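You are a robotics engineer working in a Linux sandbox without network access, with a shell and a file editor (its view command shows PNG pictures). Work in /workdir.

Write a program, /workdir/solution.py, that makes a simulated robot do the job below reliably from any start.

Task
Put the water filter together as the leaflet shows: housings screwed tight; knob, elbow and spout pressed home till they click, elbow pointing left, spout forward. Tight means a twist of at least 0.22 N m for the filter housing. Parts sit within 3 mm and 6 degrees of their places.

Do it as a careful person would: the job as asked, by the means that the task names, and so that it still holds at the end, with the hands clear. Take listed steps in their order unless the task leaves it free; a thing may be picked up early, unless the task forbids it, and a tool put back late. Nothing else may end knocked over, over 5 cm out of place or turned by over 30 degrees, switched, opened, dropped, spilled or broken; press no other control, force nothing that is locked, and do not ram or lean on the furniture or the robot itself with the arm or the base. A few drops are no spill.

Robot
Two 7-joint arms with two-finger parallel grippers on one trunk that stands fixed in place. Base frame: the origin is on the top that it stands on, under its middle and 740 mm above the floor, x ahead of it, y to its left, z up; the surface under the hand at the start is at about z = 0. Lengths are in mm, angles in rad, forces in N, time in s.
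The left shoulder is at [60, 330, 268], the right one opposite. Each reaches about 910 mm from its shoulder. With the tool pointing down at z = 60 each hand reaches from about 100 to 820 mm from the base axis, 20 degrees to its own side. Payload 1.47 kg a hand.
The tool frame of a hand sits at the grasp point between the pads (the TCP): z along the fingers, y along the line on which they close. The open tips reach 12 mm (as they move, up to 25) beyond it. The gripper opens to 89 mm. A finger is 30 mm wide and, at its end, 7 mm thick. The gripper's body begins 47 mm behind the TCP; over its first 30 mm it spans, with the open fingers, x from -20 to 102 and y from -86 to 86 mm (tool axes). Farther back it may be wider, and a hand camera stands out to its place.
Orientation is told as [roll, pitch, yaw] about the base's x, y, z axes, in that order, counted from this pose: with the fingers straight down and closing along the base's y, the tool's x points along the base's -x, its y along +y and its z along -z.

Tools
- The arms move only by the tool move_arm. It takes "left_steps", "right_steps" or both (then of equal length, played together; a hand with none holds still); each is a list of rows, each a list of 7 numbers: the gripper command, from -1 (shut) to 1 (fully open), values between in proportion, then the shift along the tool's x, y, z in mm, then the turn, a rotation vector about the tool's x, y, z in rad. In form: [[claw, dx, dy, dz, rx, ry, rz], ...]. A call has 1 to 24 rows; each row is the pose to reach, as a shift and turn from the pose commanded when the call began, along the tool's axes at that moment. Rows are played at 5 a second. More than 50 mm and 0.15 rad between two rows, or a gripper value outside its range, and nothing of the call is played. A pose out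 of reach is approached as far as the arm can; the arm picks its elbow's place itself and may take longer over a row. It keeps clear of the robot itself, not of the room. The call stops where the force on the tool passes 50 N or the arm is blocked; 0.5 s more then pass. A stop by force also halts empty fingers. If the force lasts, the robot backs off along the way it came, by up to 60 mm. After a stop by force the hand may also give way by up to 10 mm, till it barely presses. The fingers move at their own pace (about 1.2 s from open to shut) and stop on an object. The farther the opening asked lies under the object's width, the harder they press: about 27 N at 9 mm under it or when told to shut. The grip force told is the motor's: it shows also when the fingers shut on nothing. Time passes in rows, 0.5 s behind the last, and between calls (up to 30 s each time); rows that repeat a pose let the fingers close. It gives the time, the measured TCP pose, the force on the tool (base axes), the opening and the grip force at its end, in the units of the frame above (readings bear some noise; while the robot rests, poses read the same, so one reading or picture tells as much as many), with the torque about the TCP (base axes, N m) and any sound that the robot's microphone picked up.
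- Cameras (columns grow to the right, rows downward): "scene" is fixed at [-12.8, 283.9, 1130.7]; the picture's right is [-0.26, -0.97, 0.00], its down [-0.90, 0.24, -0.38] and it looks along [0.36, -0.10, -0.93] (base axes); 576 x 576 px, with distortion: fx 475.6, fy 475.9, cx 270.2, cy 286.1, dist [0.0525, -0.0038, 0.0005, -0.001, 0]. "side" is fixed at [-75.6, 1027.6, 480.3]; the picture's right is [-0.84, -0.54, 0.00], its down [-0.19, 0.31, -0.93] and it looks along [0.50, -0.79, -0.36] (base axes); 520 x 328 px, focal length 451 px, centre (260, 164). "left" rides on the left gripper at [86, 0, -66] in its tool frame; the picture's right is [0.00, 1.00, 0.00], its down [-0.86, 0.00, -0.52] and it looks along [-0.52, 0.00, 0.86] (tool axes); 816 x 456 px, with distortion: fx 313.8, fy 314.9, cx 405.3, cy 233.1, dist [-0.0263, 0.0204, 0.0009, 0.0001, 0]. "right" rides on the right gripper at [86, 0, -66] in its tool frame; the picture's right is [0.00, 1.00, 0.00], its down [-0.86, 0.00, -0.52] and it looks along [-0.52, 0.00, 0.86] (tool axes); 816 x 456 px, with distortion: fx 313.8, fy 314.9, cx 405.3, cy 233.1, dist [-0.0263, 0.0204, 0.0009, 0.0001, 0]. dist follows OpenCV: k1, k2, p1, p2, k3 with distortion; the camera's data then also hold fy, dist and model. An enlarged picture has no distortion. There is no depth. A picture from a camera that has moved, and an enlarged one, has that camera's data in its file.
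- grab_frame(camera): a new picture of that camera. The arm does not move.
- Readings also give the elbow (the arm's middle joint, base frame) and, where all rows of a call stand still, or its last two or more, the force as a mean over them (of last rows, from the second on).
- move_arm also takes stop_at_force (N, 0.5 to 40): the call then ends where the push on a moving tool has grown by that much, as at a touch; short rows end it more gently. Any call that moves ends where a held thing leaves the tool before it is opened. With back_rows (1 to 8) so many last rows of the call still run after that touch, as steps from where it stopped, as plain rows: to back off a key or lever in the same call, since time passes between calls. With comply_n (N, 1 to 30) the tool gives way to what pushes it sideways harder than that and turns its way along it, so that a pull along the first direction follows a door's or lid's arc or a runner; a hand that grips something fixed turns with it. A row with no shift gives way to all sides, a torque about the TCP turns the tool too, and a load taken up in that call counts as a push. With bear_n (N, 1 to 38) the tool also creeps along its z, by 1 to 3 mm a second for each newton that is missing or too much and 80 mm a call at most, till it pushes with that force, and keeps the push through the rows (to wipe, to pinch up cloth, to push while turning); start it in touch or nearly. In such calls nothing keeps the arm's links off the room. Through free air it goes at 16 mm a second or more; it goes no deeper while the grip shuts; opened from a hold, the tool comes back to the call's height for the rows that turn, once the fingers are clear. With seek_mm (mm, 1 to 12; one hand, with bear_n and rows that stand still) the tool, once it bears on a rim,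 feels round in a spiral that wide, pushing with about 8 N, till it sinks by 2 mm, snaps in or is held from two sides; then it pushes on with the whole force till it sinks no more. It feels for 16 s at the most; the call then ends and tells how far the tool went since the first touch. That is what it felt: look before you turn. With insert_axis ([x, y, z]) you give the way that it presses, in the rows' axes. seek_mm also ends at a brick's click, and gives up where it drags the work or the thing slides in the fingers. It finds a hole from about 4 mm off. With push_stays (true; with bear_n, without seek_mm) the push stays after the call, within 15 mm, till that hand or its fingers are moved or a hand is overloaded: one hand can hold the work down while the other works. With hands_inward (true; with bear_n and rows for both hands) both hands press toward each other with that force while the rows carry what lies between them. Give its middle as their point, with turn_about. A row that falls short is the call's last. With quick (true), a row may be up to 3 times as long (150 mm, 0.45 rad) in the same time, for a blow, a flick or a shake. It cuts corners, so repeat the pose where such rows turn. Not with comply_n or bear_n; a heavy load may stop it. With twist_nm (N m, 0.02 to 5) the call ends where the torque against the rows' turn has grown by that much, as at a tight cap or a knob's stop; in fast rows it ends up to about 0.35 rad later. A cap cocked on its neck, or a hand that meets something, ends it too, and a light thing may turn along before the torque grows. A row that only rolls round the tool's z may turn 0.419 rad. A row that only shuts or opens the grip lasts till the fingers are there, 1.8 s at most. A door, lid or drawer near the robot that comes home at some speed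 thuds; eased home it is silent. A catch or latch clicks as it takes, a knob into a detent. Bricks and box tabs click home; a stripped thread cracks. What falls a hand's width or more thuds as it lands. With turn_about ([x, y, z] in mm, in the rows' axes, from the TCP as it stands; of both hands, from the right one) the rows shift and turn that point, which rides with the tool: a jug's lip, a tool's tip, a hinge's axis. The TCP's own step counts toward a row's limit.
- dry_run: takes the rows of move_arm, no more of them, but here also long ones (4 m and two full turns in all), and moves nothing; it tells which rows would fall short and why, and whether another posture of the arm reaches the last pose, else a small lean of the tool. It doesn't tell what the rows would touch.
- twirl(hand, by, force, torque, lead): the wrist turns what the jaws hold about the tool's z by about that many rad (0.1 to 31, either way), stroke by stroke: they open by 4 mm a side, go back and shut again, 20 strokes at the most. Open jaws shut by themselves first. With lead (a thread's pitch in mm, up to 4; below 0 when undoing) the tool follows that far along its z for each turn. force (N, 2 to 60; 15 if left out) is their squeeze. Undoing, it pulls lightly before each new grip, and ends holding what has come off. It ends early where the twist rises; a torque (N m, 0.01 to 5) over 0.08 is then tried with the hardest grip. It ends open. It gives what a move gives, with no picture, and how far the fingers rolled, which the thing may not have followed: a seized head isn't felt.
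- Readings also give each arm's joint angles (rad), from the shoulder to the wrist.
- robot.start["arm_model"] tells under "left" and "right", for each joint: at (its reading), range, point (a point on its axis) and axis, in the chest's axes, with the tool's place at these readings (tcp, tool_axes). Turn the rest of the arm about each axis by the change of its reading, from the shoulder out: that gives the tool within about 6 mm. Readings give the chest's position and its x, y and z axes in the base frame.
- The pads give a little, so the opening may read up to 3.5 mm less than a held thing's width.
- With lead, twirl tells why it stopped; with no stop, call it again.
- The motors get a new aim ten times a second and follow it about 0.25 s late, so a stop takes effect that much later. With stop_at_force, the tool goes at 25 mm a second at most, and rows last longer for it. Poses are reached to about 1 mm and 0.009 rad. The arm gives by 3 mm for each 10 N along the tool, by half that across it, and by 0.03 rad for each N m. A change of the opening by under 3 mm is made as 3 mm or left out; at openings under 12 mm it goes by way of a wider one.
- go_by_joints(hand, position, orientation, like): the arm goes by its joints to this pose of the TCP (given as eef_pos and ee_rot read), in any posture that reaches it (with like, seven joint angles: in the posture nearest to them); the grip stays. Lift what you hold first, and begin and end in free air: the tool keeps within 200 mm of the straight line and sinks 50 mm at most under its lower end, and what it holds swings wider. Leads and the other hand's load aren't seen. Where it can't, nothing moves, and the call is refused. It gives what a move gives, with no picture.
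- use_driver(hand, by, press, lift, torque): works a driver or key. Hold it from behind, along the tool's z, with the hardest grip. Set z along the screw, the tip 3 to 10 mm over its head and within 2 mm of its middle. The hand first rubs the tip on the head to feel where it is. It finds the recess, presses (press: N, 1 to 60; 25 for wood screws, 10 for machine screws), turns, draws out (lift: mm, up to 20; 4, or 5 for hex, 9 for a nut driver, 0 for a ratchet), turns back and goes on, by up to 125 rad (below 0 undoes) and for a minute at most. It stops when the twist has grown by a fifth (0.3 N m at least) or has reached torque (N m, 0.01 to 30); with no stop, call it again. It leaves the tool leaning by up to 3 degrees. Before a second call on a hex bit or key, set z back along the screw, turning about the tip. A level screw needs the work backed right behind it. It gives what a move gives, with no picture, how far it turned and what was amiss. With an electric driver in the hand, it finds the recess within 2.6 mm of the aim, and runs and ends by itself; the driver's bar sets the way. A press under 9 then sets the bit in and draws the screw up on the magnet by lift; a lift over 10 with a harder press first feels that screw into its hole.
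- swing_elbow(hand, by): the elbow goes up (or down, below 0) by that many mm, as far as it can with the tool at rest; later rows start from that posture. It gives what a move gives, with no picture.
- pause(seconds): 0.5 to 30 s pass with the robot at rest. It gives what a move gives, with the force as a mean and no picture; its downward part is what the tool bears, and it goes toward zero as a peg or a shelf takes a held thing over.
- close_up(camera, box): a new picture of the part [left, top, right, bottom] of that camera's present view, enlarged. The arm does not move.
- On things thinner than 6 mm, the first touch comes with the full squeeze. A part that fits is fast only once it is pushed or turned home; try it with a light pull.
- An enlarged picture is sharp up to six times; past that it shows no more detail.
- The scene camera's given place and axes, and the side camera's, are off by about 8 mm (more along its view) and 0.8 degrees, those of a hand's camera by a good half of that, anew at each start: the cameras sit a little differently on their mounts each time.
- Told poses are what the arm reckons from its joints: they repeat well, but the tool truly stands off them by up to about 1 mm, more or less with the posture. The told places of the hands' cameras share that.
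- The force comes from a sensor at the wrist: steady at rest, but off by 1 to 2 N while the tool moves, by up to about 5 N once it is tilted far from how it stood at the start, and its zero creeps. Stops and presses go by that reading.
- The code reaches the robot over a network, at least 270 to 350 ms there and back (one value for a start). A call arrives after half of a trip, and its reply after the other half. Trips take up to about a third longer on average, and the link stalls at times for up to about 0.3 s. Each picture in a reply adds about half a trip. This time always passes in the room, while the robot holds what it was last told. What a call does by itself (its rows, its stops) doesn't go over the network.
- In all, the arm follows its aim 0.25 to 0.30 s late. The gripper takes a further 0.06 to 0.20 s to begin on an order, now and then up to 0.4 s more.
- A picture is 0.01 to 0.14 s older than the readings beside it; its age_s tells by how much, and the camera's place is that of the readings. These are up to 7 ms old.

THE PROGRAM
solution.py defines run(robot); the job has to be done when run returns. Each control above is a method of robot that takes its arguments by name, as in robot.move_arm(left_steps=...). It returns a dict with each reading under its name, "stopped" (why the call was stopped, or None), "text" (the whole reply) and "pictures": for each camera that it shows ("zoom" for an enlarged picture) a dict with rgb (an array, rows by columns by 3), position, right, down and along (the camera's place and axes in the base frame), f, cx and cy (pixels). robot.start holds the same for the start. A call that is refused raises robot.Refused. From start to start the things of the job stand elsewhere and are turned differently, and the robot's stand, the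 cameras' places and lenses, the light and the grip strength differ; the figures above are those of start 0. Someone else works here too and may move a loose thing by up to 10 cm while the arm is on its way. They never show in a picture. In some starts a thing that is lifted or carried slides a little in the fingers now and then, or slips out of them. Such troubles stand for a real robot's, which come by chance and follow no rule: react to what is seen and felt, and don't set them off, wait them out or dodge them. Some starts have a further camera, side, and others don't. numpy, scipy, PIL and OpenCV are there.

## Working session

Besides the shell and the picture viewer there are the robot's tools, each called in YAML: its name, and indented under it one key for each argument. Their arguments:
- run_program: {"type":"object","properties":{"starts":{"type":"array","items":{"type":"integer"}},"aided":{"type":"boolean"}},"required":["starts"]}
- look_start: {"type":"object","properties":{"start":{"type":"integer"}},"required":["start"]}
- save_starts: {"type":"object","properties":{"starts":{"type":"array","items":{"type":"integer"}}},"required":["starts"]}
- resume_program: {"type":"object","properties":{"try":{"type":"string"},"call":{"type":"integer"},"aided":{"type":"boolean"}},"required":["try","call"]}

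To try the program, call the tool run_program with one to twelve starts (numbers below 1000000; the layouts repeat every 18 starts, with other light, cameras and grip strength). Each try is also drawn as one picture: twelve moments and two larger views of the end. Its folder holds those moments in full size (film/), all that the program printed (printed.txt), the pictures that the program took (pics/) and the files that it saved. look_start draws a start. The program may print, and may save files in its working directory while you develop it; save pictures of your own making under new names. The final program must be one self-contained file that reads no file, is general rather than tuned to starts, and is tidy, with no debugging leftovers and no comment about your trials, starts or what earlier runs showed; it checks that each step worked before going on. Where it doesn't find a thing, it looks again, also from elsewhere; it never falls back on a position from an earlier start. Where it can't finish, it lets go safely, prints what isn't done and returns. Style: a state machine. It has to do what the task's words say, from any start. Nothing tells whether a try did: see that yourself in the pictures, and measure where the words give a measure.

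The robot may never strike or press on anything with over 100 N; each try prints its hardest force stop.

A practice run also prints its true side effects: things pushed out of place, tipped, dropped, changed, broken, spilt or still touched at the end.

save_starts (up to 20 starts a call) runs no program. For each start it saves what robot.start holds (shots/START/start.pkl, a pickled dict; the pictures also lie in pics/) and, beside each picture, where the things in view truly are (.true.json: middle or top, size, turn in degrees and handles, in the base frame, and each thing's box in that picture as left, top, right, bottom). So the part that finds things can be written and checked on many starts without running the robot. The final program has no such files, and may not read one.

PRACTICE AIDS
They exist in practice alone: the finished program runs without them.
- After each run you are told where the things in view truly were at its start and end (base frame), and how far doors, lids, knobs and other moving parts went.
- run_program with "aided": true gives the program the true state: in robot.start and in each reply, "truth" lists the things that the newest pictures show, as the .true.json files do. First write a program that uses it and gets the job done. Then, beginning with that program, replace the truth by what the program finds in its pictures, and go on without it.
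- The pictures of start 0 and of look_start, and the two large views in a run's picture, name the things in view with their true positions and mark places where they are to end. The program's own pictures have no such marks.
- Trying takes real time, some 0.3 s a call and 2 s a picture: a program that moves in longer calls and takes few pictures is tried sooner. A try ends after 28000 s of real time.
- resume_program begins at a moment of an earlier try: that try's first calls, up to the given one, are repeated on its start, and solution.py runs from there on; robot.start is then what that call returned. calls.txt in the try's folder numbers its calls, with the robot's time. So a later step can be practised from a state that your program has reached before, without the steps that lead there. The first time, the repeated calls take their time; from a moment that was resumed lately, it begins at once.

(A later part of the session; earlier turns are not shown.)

```bash
cd /workdir/dev; cat p8_arm.py p9_plan.py p5_hand.py
```

```text
# --------------------------------------------------------------------------------------
# The arms
# --------------------------------------------------------------------------------------


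class Setback(Exception):
    """A step did not go as it should."""


class NoWay(Setback):
    """An arm cannot get to a pose."""


class Linkage:
    """An arm's kinematics, for many postures at once."""

    def __init__(self, model, chest):
        self.home = np.array(model["at"])
        self.low, self.high = np.array(model["range"]).T
        self.points = apply(chest, model["point"])
        self.axes = unit(np.array(model["axis"]) @ chest[:3, :3].T)
        self.tool = chest @ frame(model["tcp"], Rotation.from_matrix(np.transpose(model["tool_axes"])).as_matrix())
        self.shoulder = self.points[0]

    def forward(self, angles):
        """The tool's poses, and each joint's place and axis."""
        angles = np.atleast_2d(angles)
        chain, points, axes = np.tile(np.eye(4), (len(angles), 1, 1)), [], []
        for point, axis, change in zip(self.points, self.axes, (angles - self.home).T):
            points.append(chain[:, :3, :3] @ point + chain[:, :3, 3])
            axes.append(chain[:, :3, :3] @ axis)
            joint = np.tile(np.eye(4), (len(angles), 1, 1))
            joint[:, :3, :3] = Rotation.from_rotvec(change[:, None] * axis).as_matrix()
            joint[:, :3, 3] = point - joint[:, :3, :3] @ point
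            chain = chain @ joint
        return chain @ self.tool, np.stack(points, 1), np.stack(axes, 1)

    def solve(self, poses):
        """Elbow-up postures for the poses, and how far each is from a limit (below 0: out of reach).

        The elbow swings aside only as far as it takes to keep the last joint off its stops.
        """
        poses = np.reshape(poses, (-1, 4, 4))
        wrist = poses[:, :3, 3] - 240 * poses[:, :3, 2] - self.shoulder
        angles = np.tile([0.0, 0.0, 0.0, 1.8, 0.0, 1.3, 0.0], (len(poses), 1))
        angles[:, 0] = np.arctan2(wrist[:, 1], wrist[:, 0]) * self.axes[0, 2]
        misses, slopes = self.misses(angles, poses)
        angles[:, 6] = np.sum(misses[:, 3:] * slopes[:, 6, 3:], 1)
        angles, leeway = self.settle(angles, poses, fixed=2)
        most = self.high[6] - 0.2
        if (cramped := np.abs(angles[:, 6]) > most).any():
            angles[:, 6] = np.clip(angles[:, 6], -most, most)
            angles[cramped], leeway[cramped] = self.settle(angles[cramped], poses[cramped], fixed=6)
        return angles, leeway

    def misses(self, angles, poses):
        """The shift and turn that each posture lacks, and how each joint moves the tool."""
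        tool, points, axes = self.forward(angles)
        twist = Rotation.from_matrix(poses[:, :3, :3] @ tool[:, :3, :3].transpose(0, 2, 1)).as_rotvec()
        return (np.c_[(poses[:, :3, 3] - tool[:, :3, 3]) / 300, twist],
                np.concatenate([np.cross(axes, tool[:, None, :3, 3] - points) / 300, axes], 2))

    def settle(self, angles, poses, fixed):
        """Damped least squares, with one joint held."""
        for _ in range(30):
            misses, slopes = self.misses(angles, poses)
            slopes[:, fixed] = 0
            step = np.linalg.solve(slopes @ slopes.transpose(0, 2, 1) + 1e-3 * np.eye(7),
                                   slopes @ misses[..., None])[..., 0]
            angles = angles + step / np.maximum(np.abs(step).max(1, keepdims=True) / 0.4, 1)
            angles[:, 3] = np.clip(angles[:, 3], 0.05, 3.14)
        angles = (angles + np.pi) % (2 * np.pi) - np.pi
        leeway = np.minimum(angles - self.low, self.high - angles).min(1)
        return angles, np.where(np.linalg.norm(misses, axis=1) < 3e-3, leeway, -1.0)

    def bones(self, angles):
        """The tool's poses, and the shoulder, elbow, wrist and flange of each posture."""
        tool, points, _ = self.forward(angles)
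        return tool, points[:, [0, 3, 5, 6]]


class Arm:
    LINK_RADIUS = 62.0
    BERTH = 60.0        # that the other arm has to give it
    LEVERS = np.array([550, 550, 350, 450, 250, 300, 110])     # mm of travel for a rad of each joint

    def __init__(self, robot, name, readings, sounds):
        self.robot, self.name, self.readings, self.sounds = robot, name, readings, sounds
        chest = frame(readings["chest position"], np.transpose(readings["chest axes"]))
        self.linkage = Linkage(readings["arm_model"][name], chest)
        self.side = np.sign(self.linkage.shoulder[1])
        self.mount = CAMERA_MOUNT
        self.claw = 1.0
        self.aim = self.pose        # the pose that the motors were last told
        self.lens = readings["pictures"][name]
        aside = frame(self.linkage.shoulder * (1, 1, 0) + 400 * Z) @ turn(Z, 1.45 * self.side) @ frame(380 * X)
        self.parking = aside @ turn(Z, np.pi) @ DOWN
        self.parked = self.linkage.solve(self.parking)[0][0]

    def read(self, name):
        return np.array(self.readings[f"{self.name}_{name}"], float)

    @property
    def pose(self):
        return frame(self.read("eef_pos"), Rotation.from_euler("xyz", self.read("ee_rot")).as_matrix()) @ DOWN

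    @property
    def opening(self):
        return float(self.read("opening"))

    def solids(self, angles=None):
        """The room that the robot keeps free round the arm."""
        tool, bones = self.linkage.bones(self.read("joint angles") if angles is None else angles)
        links = [rod(self.LINK_RADIUS, start, end) for start, end in zip(bones[0], bones[0, 1:])]
        hand = moved(tool[0], HAND_BODY + finger_solids(self.opening))
        return [replace(solid, half=solid.half + self.BERTH)
                for solid in [post(self.LINK_RADIUS, 0, 270, *self.linkage.shoulder[:2]), *links, *hand]]

    def gaps(self, angles, obstacles, points):
        """The room left round the arm, and round the points that ride on its tool, in each posture."""
        found = []
        for tool, (_, elbow, wrist, flange) in zip(*self.linkage.bones(angles)):
            balls = np.r_[np.linspace(elbow, wrist, 7), [flange]]
            radii = self.LINK_RADIUS + np.array([10, 3, 0, 0, 0, 0, 0, -15])
            found.append(min(obstacles.gap(apply(tool, points)), obstacles.gap(balls, radii)))
        return np.array(found)

    def call(self, control, aim=None, **arguments):
        """Run one of the robot's controls; tell why it was stopped, if it was."""
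        reply = getattr(self.robot, control)(**arguments)
        self.readings.update(reply)
        self.aim = self.pose if aim is None or reply["stopped"] else aim
        self.sounds += re.findall(r"snap|click|pop", " ".join(re.findall(r"heard: (.*)", reply["text"])))
        return reply["stopped"]

    def play(self, steps, **manner):
        rows = [[self.claw, *map(float, step)] for step in steps]
        aim = None if "bear_n" in manner else self.aim @ frame(rows[-1][1:4]) @ turn(rows[-1][4:], 1)
        return self.call("move_arm", aim, **{f"{self.name}_steps": rows}, **manner)

    def go(self, goal, step=25.0, **manner):
        """Move the tool straight to the goal."""
        while True:
            change = inverse(self.aim) @ goal
            whole = np.r_[change[:3, 3], rotvec(change)]
            count = 1 + int(max(np.linalg.norm(whole[:3]) / step, np.linalg.norm(whole[3:]) / 0.12))
            stopped = self.play([whole * k / count for k in range(1, min(count, 24) + 1)], **manner)
            if stopped or count <= 24:
                return stopped

    def routes(self, start, goal, obstacles, points):
        """Rows of postures that lead from one posture to another clear of the obstacles; the roomy and short first."""
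        def stops_over(angles):
            tool = self.linkage.forward(angles)[0][0]
            inward = unit((self.linkage.shoulder - tool[:3, 3]) * (1, 1, 0))
            stops, leeway = self.linkage.solve([frame(up * Z + back * inward) @ tool for up, back in
                                                ((70, 0), (70, 90), (140, -70), (200, 0), (200, 130), (260, 260))])
            return [stop for stop in stops[leeway > 0.05] if self.gaps(stop, obstacles, points)[0] > 20]

        @functools.lru_cache(None)
        def margin(one, other):
            """The room left along a leg, but for the stretches where it leaves or nears a tight place."""
            path = np.linspace(one, other, 3 + int(np.linalg.norm(np.subtract(other, one) * self.LEVERS) / 20))
            gaps = self.gaps(path, obstacles, points)
            ramp = 2.5 * np.arange(len(path)) - 3
            return np.min(gaps[gaps < np.minimum(gaps[0] + ramp, gaps[-1] + ramp[::-1])], initial=np.inf)

        ways = [[tuple(angles) for angles in (start, first, second, goal) if angles is not None]
                for first in [None, self.parked, *stops_over(start)] for second in [None, *stops_over(goal)]]
        ways.sort(key=lambda way: np.linalg.norm(np.diff(way, axis=0) * self.LEVERS, axis=1).sum() + 50 * len(way))
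        for least, way in itertools.product((20, 10), ways):
            if all(margin(one, other) >= least for one, other in zip(way, way[1:])):
                yield [stop for one, other in zip(way, way[1:])
                       for stop in np.linspace(one, other, 2 + int(abs(other[0] - one[0]) / 1.2))[1:]]

    def travel(self, goal, obstacles, points):
        """Go by the joints to a pose of the tool; rise a little whenever there is no way from where it is."""
        angles, leeway = self.linkage.solve(goal)
        if leeway[0] < 0:
            raise NoWay(f"the {self.name} arm does not reach there")
        for attempt in range(4):
            routes = self.routes(self.read("joint angles"), angles[0], obstacles, points)
            stops = next(itertools.islice(routes, attempt // 2, None), None)
            if stops and self.follow(stops, goal):
                return
            if stopped := self.go(raised(self.aim, 40)):
                raise Setback(stopped)
        raise NoWay(f"the {self.name} arm has no clear way")

    def follow(self, stops, goal):
        """Go through the postures; tell whether the robot took them all."""
        for stop, pose in zip(stops, [*self.linkage.forward(stops)[0][:-1], goal]):
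            orientation = Rotation.from_matrix((pose @ DOWN)[:3, :3]).as_euler("xyz")
            try:
                stopped = self.call("go_by_joints", pose, hand=self.name, position=pose[:3, 3].tolist(),
                                    orientation=orientation.tolist(), like=stop.tolist())
            except self.robot.Refused:
                return False
            if stopped:
                raise Setback(stopped)
        return True

    def ease(self, free):
        """Give way to what pushes the tool, till the force reads as it did in free air."""
        push = self.read("wrist_force") - free
        if np.linalg.norm(push) > 3:
            self.go(frame(push * (0.15, 0.15, 0.38)) @ self.aim)
            self.aim = self.pose

    def set_opening(self, opening):
        self.claw = float(np.clip(2 * opening / FULL_OPENING - 1, -1, 1))
        self.play([np.zeros(6)])

    def look(self, around=None):
        """A picture at rest: the whole view, or the part of it round some points, enlarged."""
        self.call("pause", seconds=0.5)
        pose, fingers = self.pose @ self.mount, [Solids(moved(self.pose, finger_solids(self.opening)))]
        if around is None:
            return View(self.robot.grab_frame(camera=self.name)["pictures"][self.name], pose, fingers)
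        whole = View(self.lens, pose)
        pixels = whole.project(around)
        low, high = pixels.min(0), pixels.max(0)
        size = whole.size * np.clip(np.max((high - low + 16) / whole.size), 1 / 6, 1)
        corner = np.clip((low + high - size) / 2, 0, whole.size - size)
        box = [int(value) for value in (*corner, *(corner + size))]
        return View(self.robot.close_up(camera=self.name, box=box)["pictures"]["zoom"], pose, fingers)



# --------------------------------------------------------------------------------------
# Grips, and choosing where an arm has room for them
# --------------------------------------------------------------------------------------

SPARE = 14.0        # how much wider than a part the fingers open for it
AMPLE = 22.0        # more room than this is worth nothing
STROKE = 1.3        # how far the hand turns a housing at a time


@dataclass(eq=False)
class Grip:
    point: np.ndarray       # where the fingers pinch, in the part's frame
    tool: np.ndarray        # the tool's pose in the part's frame
    width: float            # the opening while the part is held
    cost: float             # how much more room it must leave than the plainest grip to be chosen

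    @property
    def is_straight(self):
        return self.tool[2, 2] < -0.999

    def way_out(self, kind):
        """How far the tool has to back off till the fingertips are clear of the part."""
        points = apply(inverse(self.tool), kind.skin)
        return tip_reach(self.width) - points[np.abs(points[:, 0]) < 25, 2].min() + 12

    def lookout(self, kind, pose):
        """The tool's pose from which a part is looked at before the hand comes down."""
        way_out = self.way_out(kind)
        return raised(backed(pose @ self.tool, way_out), max(35, 105 - way_out))


def grips(point, width, depth, pitches=(0,), shifts=(0,), turns=(0,), cost=0.0):
    """Grips with the fingertips depth beyond the point, pitched either way about the line on which they close.

    A shift above 0 brings the fingertips' lower corner toward the point.
    """
    return [Grip(np.array(point, float),
                 frame(point) @ turn(Z, yaw) @ turn(Y, side * pitch) @ DOWN
                 @ frame((side * shift, 0, depth - tip_reach(width))),
                 width, cost + 10 * pitch + 0.3 * abs(shift))
            for pitch in pitches for shift in shifts for yaw in turns for side in ((1, -1) if pitch or shift else (1,))]


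def stub_grips(rolls):
    """Grips on the elbow's stub alone, with the hand rolled about it."""
    return [Grip(np.array([18.0, 0, 20]),
                 frame((25, 0, 20)) @ turn(X, side * roll) @ turn(Z, yaw) @ DOWN @ frame((6 - tip_reach(17)) * Z), 17, 6)
            for roll in rolls for side in (1, -1) for yaw in BOTH_SIDES]


def clear_views(choice, kind, point):
    """The grips that keep the hand off a part and leave the camera a view of a point on it."""
    body, cover = Solids(HAND_BODY), Solids([solid for solid in kind.solids if solid.pose[2, 3] > 100])
    return [grip for grip in choice if body.gap(apply(inverse(grip.tool), kind.skin)) > 5
            and not cover.hides((grip.tool @ CAMERA_MOUNT)[:3, 3], np.array([point], float))[0]]


BOTH_SIDES, CROSSWISE = (0, np.pi), (np.pi / 2, -np.pi / 2)
GRIPS = {
    KNOB: grips((0, 0, 10), 25, 6, shifts=(0, 8)) + grips((0, 0, 10), 25, 3, (0.3, 0.5), (0, 7))
    + grips((0, 0, 8), 25, 0, (0.78,)) + grips((0, 0, 12), 25, 0, (0.78,), cost=4)
    + grips((0, 0, 9), 25, 8, (1.57,), (0, 8, -8)) + grips((0, 0, 6), 25, 0, (2.36,)),
    SEAL: [grip for side in (1, -1) for pitch, shift in ((0.3, 9), (0.55, 12))
           for grip in grips((0, 26 * side, 3), 6.5, 0.5, (pitch,), (shift,))],
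    HOUSING: grips((0, 0, 88), 56, 13) + grips((0, 0, 72), 56, 12, (0.3, 0.6, 0.8, 1.0, 1.2))
    + grips((0, 0, 85), 56, 12, (1.45,)) + grips((0, 0, 52), 56, 14, (1.57,))
    + grips((0, 0, 30), 56, 12, (2.0, 2.4)),
    ELBOW: grips((0, 0, 20), 18, 8, turns=BOTH_SIDES) + grips((0, 0, 20), 18, 6, (0.25, 0.5), turns=BOTH_SIDES)
    + grips((8.5, 0, 20), 35, 5, (0.78,), (-9,), CROSSWISE) + grips((8.5, 0, 20), 35, 7, (1.57,), turns=CROSSWISE)
    + stub_grips((0.45, 0.7)),
    SPOUT: clear_views(grips((0, 0, 120), 10, 12, (0, 0.25, 0.5), turns=BOTH_SIDES)
                       + grips((0, 0, 20), 18, 5, (0.78,), (-9,), CROSSWISE)
                       + grips((0, 0, 20), 18, 7, (1.57,), turns=CROSSWISE), SPOUT, (0, 0, 0)),
    BASE: grips((*PORTS["carbon"], 41), 45, 6, turns=all_round(12)),
    **dict.fromkeys(CARTRIDGES.values(), grips((0, 0, 72), 38, 13)
                    + grips((0, 0, 62), 38, 6, (0.3, 0.6, 0.8, 1.0, 1.2)) + grips((0, 0, 43), 38, 12, (1.57,))),
}


def spins(kind, pose, count=24):
    """The poses in which a part is the same as in this one; a leaning part's first has its y level."""
    if not kind.is_round:
        return [pose]
    start = np.arctan2(pose[2, 1], pose[2, 0]) if abs(pose[2, 2]) < 0.98 else 0.0
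    return [pose @ turn(Z, start + angle) for angle in all_round(count)]


def best_place(arm, kind, grip, places, obstacles, sights, rise, stroke=0.0):
    """The merit and the index of the part's place where the arm has the best room and view with this grip.

    The hand has to come down to it from rise above, and to turn there by stroke.
    """
    tools = np.reshape(places, (-1, 4, 4)) @ grip.tool
    fingers = hand_skin(grip.width + SPARE)[:len(skin(finger_solids(grip.width + SPARE), 11))]
    slopes = np.abs(tools[:, 2, 1] - grip.tool[2, 1])       # of the line on which the fingers close
    indices = [index for index, tool in enumerate(tools) if tool[2, 2] < -0.05 and slopes[index] < 0.35
               and obstacles.gap(apply(tool, fingers), enough=2) > 1.5]
    if not indices:
        return -np.inf, None
    way_out, tools = grip.way_out(kind), tools[indices]
    paths = np.array([[tool, backed(tool, way_out), raised(tool, rise / 2), raised(tool, rise),
                       raised(backed(tool, way_out), 35),
                       *(tool @ turn(Z, share * stroke) for share in (0.33, 0.67, 1) if stroke)] for tool in tools])
    angles, leeway = arm.linkage.solve(paths)
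    angles, leeway = angles.reshape(len(paths), -1, 7), leeway.reshape(len(paths), -1).min(1)
    ease = (8 * np.minimum(leeway, 0.5) - 30 * slopes[indices] - grip.cost
            - np.maximum(0, -arm.side * tools[:, 1, 3]) / 25)
    best = -np.inf, None
    for k in np.argsort(-ease):
        if ease[k] + AMPLE + 7 < best[0]:
            break
        swung = np.abs(angles[k, :, 2]).max() > 0.01
        if leeway[k] > 0.1 and np.ptp(angles[k, :, 6]) < 2 and not (swung and stroke):
            gap = arm.gaps(angles[k], obstacles, hand_skin(grip.width + SPARE)).min()
            seen = View(arm.lens, paths[k, 2] @ arm.mount, [obstacles]).shows(sights(places[indices[k]]), 20).mean()
            merit = ease[k] + min(gap, AMPLE) + 8 * seen - 3 * swung
            if gap > 1.5 and merit > best[0]:
                best = merit, indices[k]
    return best

# --------------------------------------------------------------------------------------
# The hand, in the tool's frame
# --------------------------------------------------------------------------------------

FULL_OPENING = 89.0
DOWN = frame(axes=np.diag([-1.0, 1.0, -1.0]))
CAMERA_MOUNT = frame((86.5, 0, -66.8), Rotation.from_matrix(
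    [[0, -0.8562, -0.5167], [1, 0, 0], [0, -0.5167, 0.8562]]).as_matrix())
CAMERA_SLANT = np.arcsin(0.5167)


def tip_reach(opening):
    """How far the fingertips stand beyond the TCP: the fingers swing on links of 55 mm."""
    return np.sqrt(55 ** 2 - (opening / 2 - 8.9) ** 2) - 30


def finger_solids(opening):
    inner, tip = opening / 2, tip_reach(opening)
    steps = ((0, 7, tip - 12, tip), (0, 14, tip - 38, tip - 12), (3, 25, tip - 50, tip - 38),
             (3, 33, tip - 62, tip - 50), (3, max(42, 53 - inner), -100, tip - 62))
    return [block((-16, side * (inner + near), back), (16, side * (inner + far), front))
            for side in (1, -1) for near, far, back, front in steps]


HAND_BODY = [
    block((-23, -52, -77), (23, 52, -47)), block((-38, -52, -150), (38, 52, -77)),
    post(42, -260, -150), block((-58, -16, -120), (-34, 16, -82)), block((-12, -56, -174), (12, -38, -153)),
    block((73, -13, -99), (110, 13, -67)), rod(13, (36, 0, -122), (82, 0, -90)),
]


@functools.lru_cache(None)
def hand_skin(opening):
    return np.r_[skin(finger_solids(opening), 11), skin(HAND_BODY, 22)]


def finger_outline(opening):
    """The edges of the wide open fingers against the room, as the hand's camera sees them."""
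    tip = tip_reach(opening)
    edges = (((-14.85, 0, -35), (-14.85, 0, -10), -X), ((-9, 0, -1.25), (8, 0, -1.25), Z),
             ((16, 6.8, -19), (16, 6.8, -8), Y), ((8, 13.7, -37), (8, 13.7, -18), Y),
             ((14, 2.6, -0.5), (14, 5.6, -0.5), Z))
    shift = np.array([0, opening / 2, tip])
    return [("dark", line((start + shift) * mirror, (end + shift) * mirror, outward * mirror, step=0.6))
            for mirror in ((1, 1, 1), (1, -1, 1)) for start, end, outward in edges]


def fit_mount(views, opening):
    """Where the camera really sits on the hand, from how it sees the open fingers."""
    for view in views:
        view.place(CAMERA_MOUNT)
        view.covers.clear()
    outline = moved_shape(inverse(CAMERA_MOUNT), finger_outline(opening))
    found = fit(outline, CAMERA_MOUNT, [10, 10, 10, 0.02, 0.02, 0.02], views, grain=0.08)
    return replace(found, pose=CAMERA_MOUNT @ inverse(found.pose) @ CAMERA_MOUNT)
```

```bash
cd /workdir/dev; cat dbg.py x3.py lg.sh; ls ../runs | tail -15
```

```text
# ===== DEBUG =====
import pickle,time,sys,traceback,warnings; warnings.filterwarnings('ignore','Gimbal')
np.set_printoptions(precision=1,suppress=True,linewidth=200)
DBG=dict(n=0,job=None,t0=time.process_time(),truth={},w0=time.time())
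T_MAX=2300; W_MAX=80*60
class Watchdog(BaseException): pass
_print=print; _log=open('log.txt','w')
def print(*a,**k):
    k.pop('flush',None); _print(*a,file=_log,flush=True,**k)
    if a and isinstance(a[0],str) and not a[0].startswith((' ','[')) and not EXP: _print('%s#%d'%(DBG['job'].steps[0].kind.name[:4] if DBG['job'] and DBG['job'].steps else '',DBG['job'].robot.k if DBG['job'] else 0),*[str(x)[:90] for x in a])
import io,base64,zlib,os
os.makedirs('ck',exist_ok=True)
def _names():
    N={k:v for k,v in globals().items() if isinstance(v,Kind)}
    N.update({'c'+k:v for k,v in CARTRIDGES.items()}); N.update({'step%d'%i:v for i,v in enumerate(STEPS)})
    return N
class _P(pickle.Pickler):
    def persistent_id(s,o):
        if isinstance(o,Spy): return 'robot'
        if isinstance(o,Kind) or any(o is g for g in STEPS):
            for k,v in _names().items():
                if v is o: return k
            return 'asm:'+','.join(str(i) for i,q in enumerate(STEPS) if q not in DBG['job'].steps)
        if isinstance(o,View): return 'none'
        if isinstance(o,np.ndarray) and o.ndim==3 and o.dtype==np.uint8: return 'img%d,%d'%o.shape[:2]
class _U(pickle.Unpickler):
    def find_class(s,m,n): return globals()[n] if n in globals() and isinstance(globals()[n],type) and not m.startswith(('numpy','builtins')) else super().find_class(m,n)
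    def persistent_load(s,k):
        if k=='robot': return s.robot
        if k=='none': return None
        if k.startswith('img'): return np.zeros((*map(int,k[3:].split(',')),3),np.uint8)
        if k.startswith('asm'):
            if not hasattr(s,'asm'): s.asm=functools.reduce(with_part,[STEPS[int(i)] for i in k[4:].split(',') if i] if ':' in k else STEPS[:int(k[3:])],BASE)
            return s.asm
        return _names()[k]
import types
_m=types.ModuleType('solmod'); sys.modules['solmod']=_m
for _k,_v in list(globals().items()):
    if isinstance(_v,type) and _v.__module__==__name__: _v.__module__='solmod'; setattr(_m,_k,_v)
def _save(job,st):
    try:
        b=io.BytesIO(); _P(b).dump((job,st.name)); open('ck/%d_%s.pkl'%(job.robot.k,st.name),'wb').write(zlib.compress(b.getvalue()))
    except Exception as e: print('     ck failed',e)
def _load(data,robot):
    u=_U(io.BytesIO(zlib.decompress(data))); u.robot=robot; return u.load()
def _overlay(v,items):
    im=np.ascontiguousarray(v.rgb[:,:,::-1]).copy()
    for shape,pose in items:
        for e in edges_of(shape,pose,[v],np.eye(3)):
            off,con=e.nearest(1.)
            for p,o,c,s in zip(e.pixels,off,con,e.scale):
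                cv2.circle(im,tuple(int(x) for x in p*16),16,(0,255,0) if c>.5 and abs(o)<max(1.1,.5*s) else (0,0,255),-1,cv2.LINE_AA,4)
    return im
def _ps(p): return '%s %s'%(p[:3,3],np.degrees(Rotation.from_matrix(p[:3,:3]).as_euler('xyz')))
def _vd(v): return dict(jpg=cv2.imencode('.jpg',v.rgb,[cv2.IMWRITE_JPEG_QUALITY,97,cv2.IMWRITE_JPEG_SAMPLING_FACTOR,cv2.IMWRITE_JPEG_SAMPLING_FACTOR_444])[1],pose=v.pose,f=v.focal[0],fy=v.focal[1],cx=v.centre[0],cy=v.centre[1],dist=v.lens,covers=[dict(c.__dict__) for c in v.covers])
_fit=fit
def fit(shape,start,spread,views,*a,**k):
    r=_fit(shape,start,spread,views,*a,**k)
    who=sys._getframe(1).f_code.co_name
    if who=='fit_middle': who=sys._getframe(2).f_code.co_name
    if k.get('grain',.3)<.35 and not DBG.get('quiet'):
        DBG['n']+=1; n=DBG['n']; d=inverse(start)@r.pose
        print('     fit %d %s m%.2f n%d moved %s %s -> %s'%(n,who,r.merit,r.count,r.pose[:3,3]-start[:3,3],np.degrees(start[:3,:3]@rotvec(d)),_ps(r.pose)))
        if who!='fit_mount':
            pickle.dump(dict(views=[_vd(v) for v in views],start=start,spread=spread,pose=r.pose,tool=DBG['job'].arm.pose,opening=DBG['job'].arm.opening),open('ck/f%03d.pk'%n,'wb'))
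            cv2.imwrite('f%03d.jpg'%n,_overlay(views[-1],[(shape,r.pose)]),[cv2.IMWRITE_JPEG_QUALITY,85])
    return r
_survey=Room.survey
def _s(self,views,parts,step):
    DBG['s']=DBG.get('s',0)+1
    pickle.dump([_vd(v) for v in views],open('survey%d.pkl'%DBG['s'],'wb'))
    import fcntl; lk=open('/tmp/survey_lock%d'%(os.getpid()%3),'w'); fcntl.flock(lk,fcntl.LOCK_EX)
    before=list(self.things); _survey(self,views,parts,step); lk.close()
    print('     survey',DBG['s'],len(views),'views')
    for t in self.things:
        if t in before: continue
        q=_near(t); print('     found %s %s %s %s'%(t.kind.name,_ps(t.pose),t.is_sure,q.replace('true','T')))
Room.survey=_s
_fc=Room.find_closely
def _f(self,part,views,step):
    DBG['n']+=1; n=DBG['n']; pickle.dump(dict(views=[_vd(v) for v in views],start=part.pose,kind=part.kind.name),open('ck/f%03d.pk'%n,'wb'))
    r=_fc(self,part,views,step); t=self.things[-1] if r else part
    print('     closely',n,part.kind.name,r,_ps(part.pose),'->',_ps(t.pose),_near(t))
    cv2.imwrite('f%03d.jpg'%n,np.hstack([_overlay(v.behind(self.covers(without=[t])),[(t.kind.shape,t.pose)])[:456] for v in views]))
    return r
Room.find_closely=_f
def _near(t):
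    c=[(np.linalg.norm(t.middle-q['centre']),q) for q in DBG['truth'].values() if q['name'].endswith(t.kind.name)]
    if not c: return ''
    q=min(c,key=lambda x:x[0])[1]
    return 'true %s y%s t%s d%s'%(np.array(q['centre']),q.get('yaw'),q.get('tilt'),t.middle-q['centre'])
_fa=Job.find_again
def _f2(self,thing,*a,**k):
    try: _fa(self,thing,*a,**k)
    finally:
        if thing.kind in PARTS and DBG['truth']: print('       ',_near(thing))
Job.find_again=_f2
class Spy:
    def __init__(s,r): s.r=r; s.start=r.start; s.Refused=r.Refused; s.note(r.start); s.k=0
    def note(s,rep):
        for q in rep.get('truth') or []:
            if 'centre' in q:
                for key in [k for k in DBG['truth'] if k[0]==q['name'] and (np.linalg.norm(np.subtract(k[1],q['centre']))<12 or not re.search('seal|housing',k[0]))]: del DBG['truth'][key]
                DBG['truth'][q['name'],tuple(q['centre'])]=q
    def __getattr__(s,name):
        f=getattr(s.r,name)
        def g(**k):
            s.k+=1
            try: rep=f(**k)
            except s.Refused as e:
                s.k-=1; print('     REFUSED',name,np.round(k.get('position',0)),str(e)[:160]); raise
            s.note(rep)
            heard=re.findall(r'heard: (.*)',rep['text'])
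            J=DBG['job']; h=J.arm.name if J else 'left'
            man={a:b for a,b in k.items() if a in('stop_at_force','bear_n','twist_nm','seek_mm')}
            if name=='move_arm' and (man or sys._getframe(3).f_code.co_name=='tighten' or rep['stopped']) or heard or rep.get('stopped'):
                print('     #%d %s %s at %s op %.1f F%s T%s %s %s'%(s.k,name,man,np.array(rep[h+'_eef_pos']),rep[h+'_opening'],np.array(rep[h+'_wrist_force']),np.round(rep[h+'_torque'],2).tolist(),(rep['stopped'] or '')[:70],heard or ''),end='')
                if J and J.held is not None and J.host is not None and J.place is not None and J.part.kind in HOLDERS:
                    T=frame(rep[h+'_eef_pos'],Rotation.from_euler('xyz',rep[h+'_ee_rot']).as_matrix())@DOWN
                    print(' tip',apply(inverse(J.host.pose@J.place)@T@J.held,-14*Z),end='')
                print()
            return rep
        return g
for _s_ in State:
    def _w(st):
        name='on_'+st.name.lower()
        if not hasattr(Job,name): return
        f=getattr(Job,name)
        def g(self):
            DBG['job']=self
            print('[%d t%.0f cpu%.0f] %s %s %s'%(self.robot.k,self.arm.readings['t'],time.process_time()-DBG['t0'],st.name,self.arm.name,self.steps[0].kind.name if self.steps else ''),flush=True)
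            if self.arm.readings['t']>DBG.get('t_end',T_MAX) or time.time()-DBG['w0']>W_MAX: raise Watchdog()
            _save(self,st); r=f(self)
            if st is State.CARRY: print('     to',self.host.kind.name,_ps(self.host.pose@self.place))
            if r is State.APPROACH: print('     chose',self.arm.name,self.part.kind.name,_ps(self.part.pose),'grip cost',self.grip.cost,'rise',self.grip.way_out(self.part.kind).round())
            return r
        setattr(Job,name,g)
    _w(_s_)
CK=None; EXP=None
def run(robot):
    try: _run(robot)
    except Watchdog: print('WATCHDOG')
    import resource; print('     rss',resource.getrusage(0).ru_maxrss//1000)
def _run(robot):
    spy=Spy(robot)
    if CK is None: return Job(spy).run()
    spy.k=CK[0]; job,st=_load(base64.b64decode(CK[1]),spy); DBG['job']=job
    job.arm.readings.update({k:v for k,v in robot.start.items() if k!='pictures'})
    for a in job.arms: a.aim=a.pose
    if EXP: return EXP(job)
    job.run(State[st])
def snap(job,name,around=None):
    v=job.arm.look(around); cv2.imwrite('%s.jpg'%name,v.rgb[:,:,::-1]); return v
def show(job,tag=''):
    a=job.arm; print(tag,'at',a.pose[:3,3],'op',a.opening,'gf',a.read('gripper_force'),'F',a.read('wrist_force'),'T',a.read('torque').round(2).tolist(),job.sounds)
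# drops and spout practice
S=int(os.getcwd().split('start')[-1].split('/')[0]) if 'start' in os.getcwd() else 0
print('     cwd',os.getcwd(),S)
rng=np.random.default_rng(S)
# (step index, drops, repeats)
SCHED={2:[(11,0,3),(0,3,0),(4,9,0)],3:[(1,3,0),(10,3,0),(7,9,0)],4:[(11,3,1),(5,2,0),(0,9,0)],5:[(11,0,3),(7,3,0),(6,9,0)],
       6:[(10,4,0),(11,9,0)],7:[(0,4,0),(1,9,0)],8:[(7,9,0)],9:[(4,3,0),(5,3,0),(6,9,0)]}[(S//18-2)%8+2]
T_MAX=1000
DROPS={STEPS[i]:d for i,d,r in SCHED}; REP={STEPS[i]:r for i,d,r in SCHED}
_mr=Job.on_inspect
def _m(self):
    if not DBG.get('init'):
        DBG['init']=1; first=[STEPS[i] for i,_,_ in SCHED]
        self.steps=first+[q for q in STEPS if q not in first]
        if self.shift is None: self.shift=0*X
    return _mr(self)
Job.on_inspect=_m
_tr=Job.travel
def _t(self,arm,goal):
    if sys._getframe(1).f_code.co_name=='carry' and self.goal is self.step and DROPS.get(self.step,0)>0:
        DROPS[self.step]-=1; f=rng.choice([0,0,.3,.6,.9])
        if f:
            c=inverse(arm.pose)@goal; P=arm.pose@frame(c[:3,3]*f)@turn(rotvec(c),f)
            with contextlib.suppress(NoWay): _tr(self,arm,raised(P,20))
        print('DROP',f,(arm.pose@self.held)[:3,3].round()); arm.set_opening(self.grip.width+12); arm.set_opening(0)
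        self.setbacks=0; self.failures.clear(); raise Setback('dropped')
    return _tr(self,arm,goal)
Job.travel=_t
_ins=Job.insert
def _i(self,h):
    _ins(self,h)
    if self.goal is self.step and REP.get(self.step,0)>0:
        REP[self.step]-=1; print('IN; again'); self.go(raised(self.arm.aim,20),step=4); self.go(frame(rng.uniform(-25,25,3)*(1,1,0)+50*Z)@self.arm.aim)
        self.misfits=0; raise Again()
Job.insert=_i
class Again(Exception): pass
_op=Job.on_press
def _o(self):
    try: return _op(self)
    except Again: return State.CARRY
Job.on_press=_o
_os=Job.on_screw
def _o2(self):
    self.insert(9); self.lower(raised(self.arm.aim,-8),4,1.2); self.let_go(); self.go(raised(self.arm.aim,35)); print('HOUSING SET'); return self.next_step()
Job.on_screw=_o2
#!/bin/bash
# condensed log: lg.sh run [from-regex]
sed -n "/${2:-.}/,\$p" /workdir/runs/$1/log.txt | sed -E 's/ +/ /g; s/stopped in row ([0-9]+) \([a-z]+ hand\): the force on the tool changed.*muc/TOUCH\1/; s/move_arm //; s/\[ /[/g; s/stop_at_force/saf/' | cut -c1-170
024_start33
025_start30
026_start30
027_start103
027_start108
027_start134
027_start159
027_start178
027_start37
027_start40
027_start56
027_start61
027_start77
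027_start83
027_start99
```

```bash
cd /workdir/dev; for s in 99 103; do echo == $s; ./lg.sh 027_start$s | grep -n -E "PRESS|saf': (17|24|31)|snap|pop|thud|RELEASE|VERIFY|IN;|saf': 7" | head -40; done; for r in ../runs/024*; do echo $r; grep -E "stop_at_force': (17|24|31|32)" $r/log.txt | sed -E 's/ +/ /g' | cut -c1-75,150-260 | head -8; done
```

```text
== 99
46:[99 t182 cpu36] PRESS right spout
49: #102 {'saf': 7} at [367.4 -70.3 194.2] op 10.0 F[-2.1 -1.4 9.2] T[-0.17, 0.09, 0.01] tip [-0. -1.1 -5.6]
50:IN; again
60:[115 t203 cpu37] PRESS right spout
62: #117 {'saf': 7} at [366.7 -72.2 194.4] op 10.0 F[-1.5 -1.3 6.3] T[-0.08, 0.07, 0.0] tip [-0.8 0.5 -7.3]
63:IN; again
73:[130 t223 cpu38] PRESS right spout
75: #132 {'saf': 7} at [366.2 -72.3 194.1] op 10.0 F[-0.3 -0.4 3.6] T[-0.03, -0.02, 0.0] tip [0.7 0.9 -8.5]
76:IN; again
86:[145 t243 cpu38] PRESS right spout
88: #147 {'saf': 7} at [366.5 -72.9 194.2] op 10.0 F[-1.1 -1.1 6.1] T[-0.12, 0.1, 0.0] tip [0.5 -0.1 -7.7]
90: #150 {'saf': 17} at [368.4 -70.7 190.7] op 10.4 F[-3. -0.3 17.3] T[-0.01, 0.24, -0.02] tip [3.2 -2.8 -11.1]
91: #152 {'saf': 24} at [367.9 -70.7 184.9] op 10.0 F[-3.2 -0.5 19.2] T[-0.06, 0.32, 0.0] tip [2.7 -1.9 -17. ]
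92: #154 {'saf': 31} at [366.7 -70.2 174.7] op 10.0 F[-4.4 -0.6 21.4] T[-0.05, 0.41, -0.01] tip [3.9 -0.5 -27.2]
93:[155 t261 cpu38] RELEASE right spout
== 103
54:[117 t209 cpu39] PRESS right spout
61: #128 {'saf': 7} at [376.2 -314.6 181.7] op 10.0 F[-0.1 0.1 -0.6] T[-0.02, -0.02, 0.0] tip [-0.3 -0.5 -10.6]
62:IN; again
74:[141 t240 cpu39] PRESS right spout
76: #143 {'saf': 7} at [374.6 -314.8 193.5] op 10.0 F[-0.2 0.3 -0.7] T[-0.06, -0.04, -0.01] tip [-1. -0.2 -10.8]
77:IN; again
87:[156 t260 cpu40] PRESS right spout
89: #158 {'saf': 7} at [374.2 -315.1 193.3] op 10.0 F[-0.2 -0.2 -0.8] T[0.02, -0.04, 0.0] tip [0.5 -0.1 -10.7]
90:IN; again
100:[171 t280 cpu41] PRESS right spout
102: #173 {'saf': 7} at [374.5 -315.4 192.3] op 10.0 F[-0.5 -0.1 2.7] T[-0.07, 0.07, -0.01] tip [-0.9 -0.5 -9.4]
104: #176 {'saf': 17} at [375.8 -315.6 188.2] op 10.0 F[-2. -0.1 14.7] T[-0.14, 0.25, -0.03] tip [-1. -2. -13.5]
105: #178 {'saf': 24} at [376.4 -315.8 182.2] op 10.0 F[-3.1 -0.4 17.3] T[-0.19, 0.37, -0.02] tip [-1.4 -1.9 -19.5]
106: #180 {'saf': 31} at [376.2 -315.1 172.5] op 10.0 F[-4.3 -0.9 19.1] T[-0.23, 0.42, -0.02] tip [-1. -1.8 -29.2]
107:[181 t298 cpu41] RELEASE right spout
108: #182 {} at [374.6 -315.8 172.2] op 24.0 F[0. 0. -0.1] T[-0.01, 0.01, 0.0] ['thud']
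109:[184 t303 cpu41] VERIFY right spout
156: #242 {'saf': 7} at [477.9 -600.2 51.4] op 18.0 F[0.6 -0.7 0.1] T[0.06, 0.01, -0.01] tip [0.2 0.4 -11.7]
158:[243 t409 cpu51] RELEASE right spout
177:[270 t447 cpu52] PRESS right spout
183: #280 {'saf': 7} at [373.4 -316.2 183.4] op 10.0 F[0.1 0.3 -0.4] T[-0.07, 0.01, 0.0] tip [-0.7 -0.5 -10.6]
185: #283 {'saf': 17} at [375.6 -316.5 180.8] op 10.0 F[-2. 0.4 14.4] T[-0.05, 0.33, 0.0] tip [-5. -1.8 -13.1]
186: #285 {'saf': 24} at [374.4 -316.7 172.7] op 10.0 F[-5.7 -2.3 14.2] T[-0.01, 0.26, 0.02] ['snap'] tip [-4. -0.5 -21.2]
187:[286 t469 cpu52] RELEASE right spout
188:[289 t474 cpu52] VERIFY right spout
205: #320 {} at [582.7 -276.7 290.4] op 68.0 F[0.1 0.3 -0.3] T[-0.06, 0.02, -0.01] ['thud']
294: #440 {} at [372. -93.6 178.8] op 49.9 F[0. 0.1 -0.6] T[-0.01, 0.01, -0.01] ['thud']
320: #468 {} at [395.4 -158.5 171.9] op 49.6 F[-0.2 0. -0.5] T[0.03, -0.02, -0.01] ['thud']
../runs/024_start19
 #108 move_arm {'stop_at_force': 17} at [ 434.7 -310.5 68.8] op 25.0 F[-0.6on the tool changed by as muc ['snap']
 #728 move_arm {'stop_at_force': 17} at [ 212.5 -349.1 80.4] op 16.0 F[1.5  the tool changed by as muc 
 #759 move_arm {'stop_at_force': 17} at [ 503.1 -213. 193.9] op 9.9 F[-2. -
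 #761 move_arm {'stop_at_force': 24} at [ 505.1 -212.9 193.6] op 9.9 F[-3.1
../runs/024_start20
 #114 move_arm {'stop_at_force': 17} at [ 401. -193. 66.1] op 24.8 F[-0.6 -he tool changed by as muc 
 #115 move_arm {'stop_at_force': 24} at [ 401. -193.4 63. ] op 24.8 F[-9.5 
../runs/024_start21
 #135 move_arm {'stop_at_force': 17} at [554.1 -50. 66.8] op 24.8 F[ 0.9 -0e tool changed by as muc 
../runs/024_start22
 #113 move_arm {'stop_at_force': 17} at [351.1 -60.3 66.7] op 24.4 F[-0.7 2the tool changed by as muc ['snap']
../runs/024_start24
 #134 move_arm {'stop_at_force': 17} at [ 471.3 -243. 67.7] op 24.8 F[0.4 0 tool changed by as muc ['snap']
../runs/024_start25
 #120 move_arm {'stop_at_force': 17} at [597.3 -16. 69.3] op 24.8 F[-5.9 4.
 #122 move_arm {'stop_at_force': 24} at [596.7 -15.6 67.8] op 24.8 F[-9.9 6
../runs/024_start28
 #117 move_arm {'stop_at_force': 17} at [ 400. -281.2 66.2] op 24.8 F[ 0.4  the tool changed by as muc ['snap']
 #677 move_arm {'stop_at_force': 17} at [ 195.2 -370.1 83.5] op 16.0 F[1. 0he tool changed by as muc 
 #708 move_arm {'stop_at_force': 17} at [ 446.2 -169.8 184. ] op 10.0 F[-2.
 #710 move_arm {'stop_at_force': 24} at [ 445.2 -171.3 182.3] op 10.0 F[-9.
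../runs/024_start29
 #118 move_arm {'stop_at_force': 17} at [ 461.2 -326.2 64.5] op 24.8 F[-0.7on the tool changed by as muc ['snap']
 #630 move_arm {'stop_at_force': 17} at [ 309.6 -183.7 82.7] op 18.1 F[ 0.9on the tool changed by as muc ['snap']
 #773 move_arm {'stop_at_force': 17} at [ 574.3 -309.1 177.6] op 10.0 F[-2.
 #775 move_arm {'stop_at_force': 24} at [ 575.3 -308.4 174.8] op 10.0 F[-2.
../runs/024_start30
 #122 move_arm {'stop_at_force': 17} at [540.3 -10.8 69.2] op 24.4 F[-1.3 0tool changed by as much 
 #123 move_arm {'stop_at_force': 24} at [540.1 -10.7 67.7] op 24.4 F[-0.9 0e tool changed by as muc ['snap']
../runs/024_start31
 #129 move_arm {'stop_at_force': 17} at [ 462. -235.6 66.8] op 24.8 F[-0.5 the tool changed by as muc 
 #130 move_arm {'stop_at_force': 24} at [ 461.8 -235.6 63.9] op 24.8 F[-10.
../runs/024_start32
 #139 move_arm {'stop_at_force': 17} at [441.3 41.6 64.4] op 25.0 F[ 2.5 1.e tool changed by as muc ['snap']
../runs/024_start33
 #112 move_arm {'stop_at_force': 17} at [ 463.2 -271.4 65.7] op 24.4 F[ 0.7on the tool changed by as muc ['snap']
```

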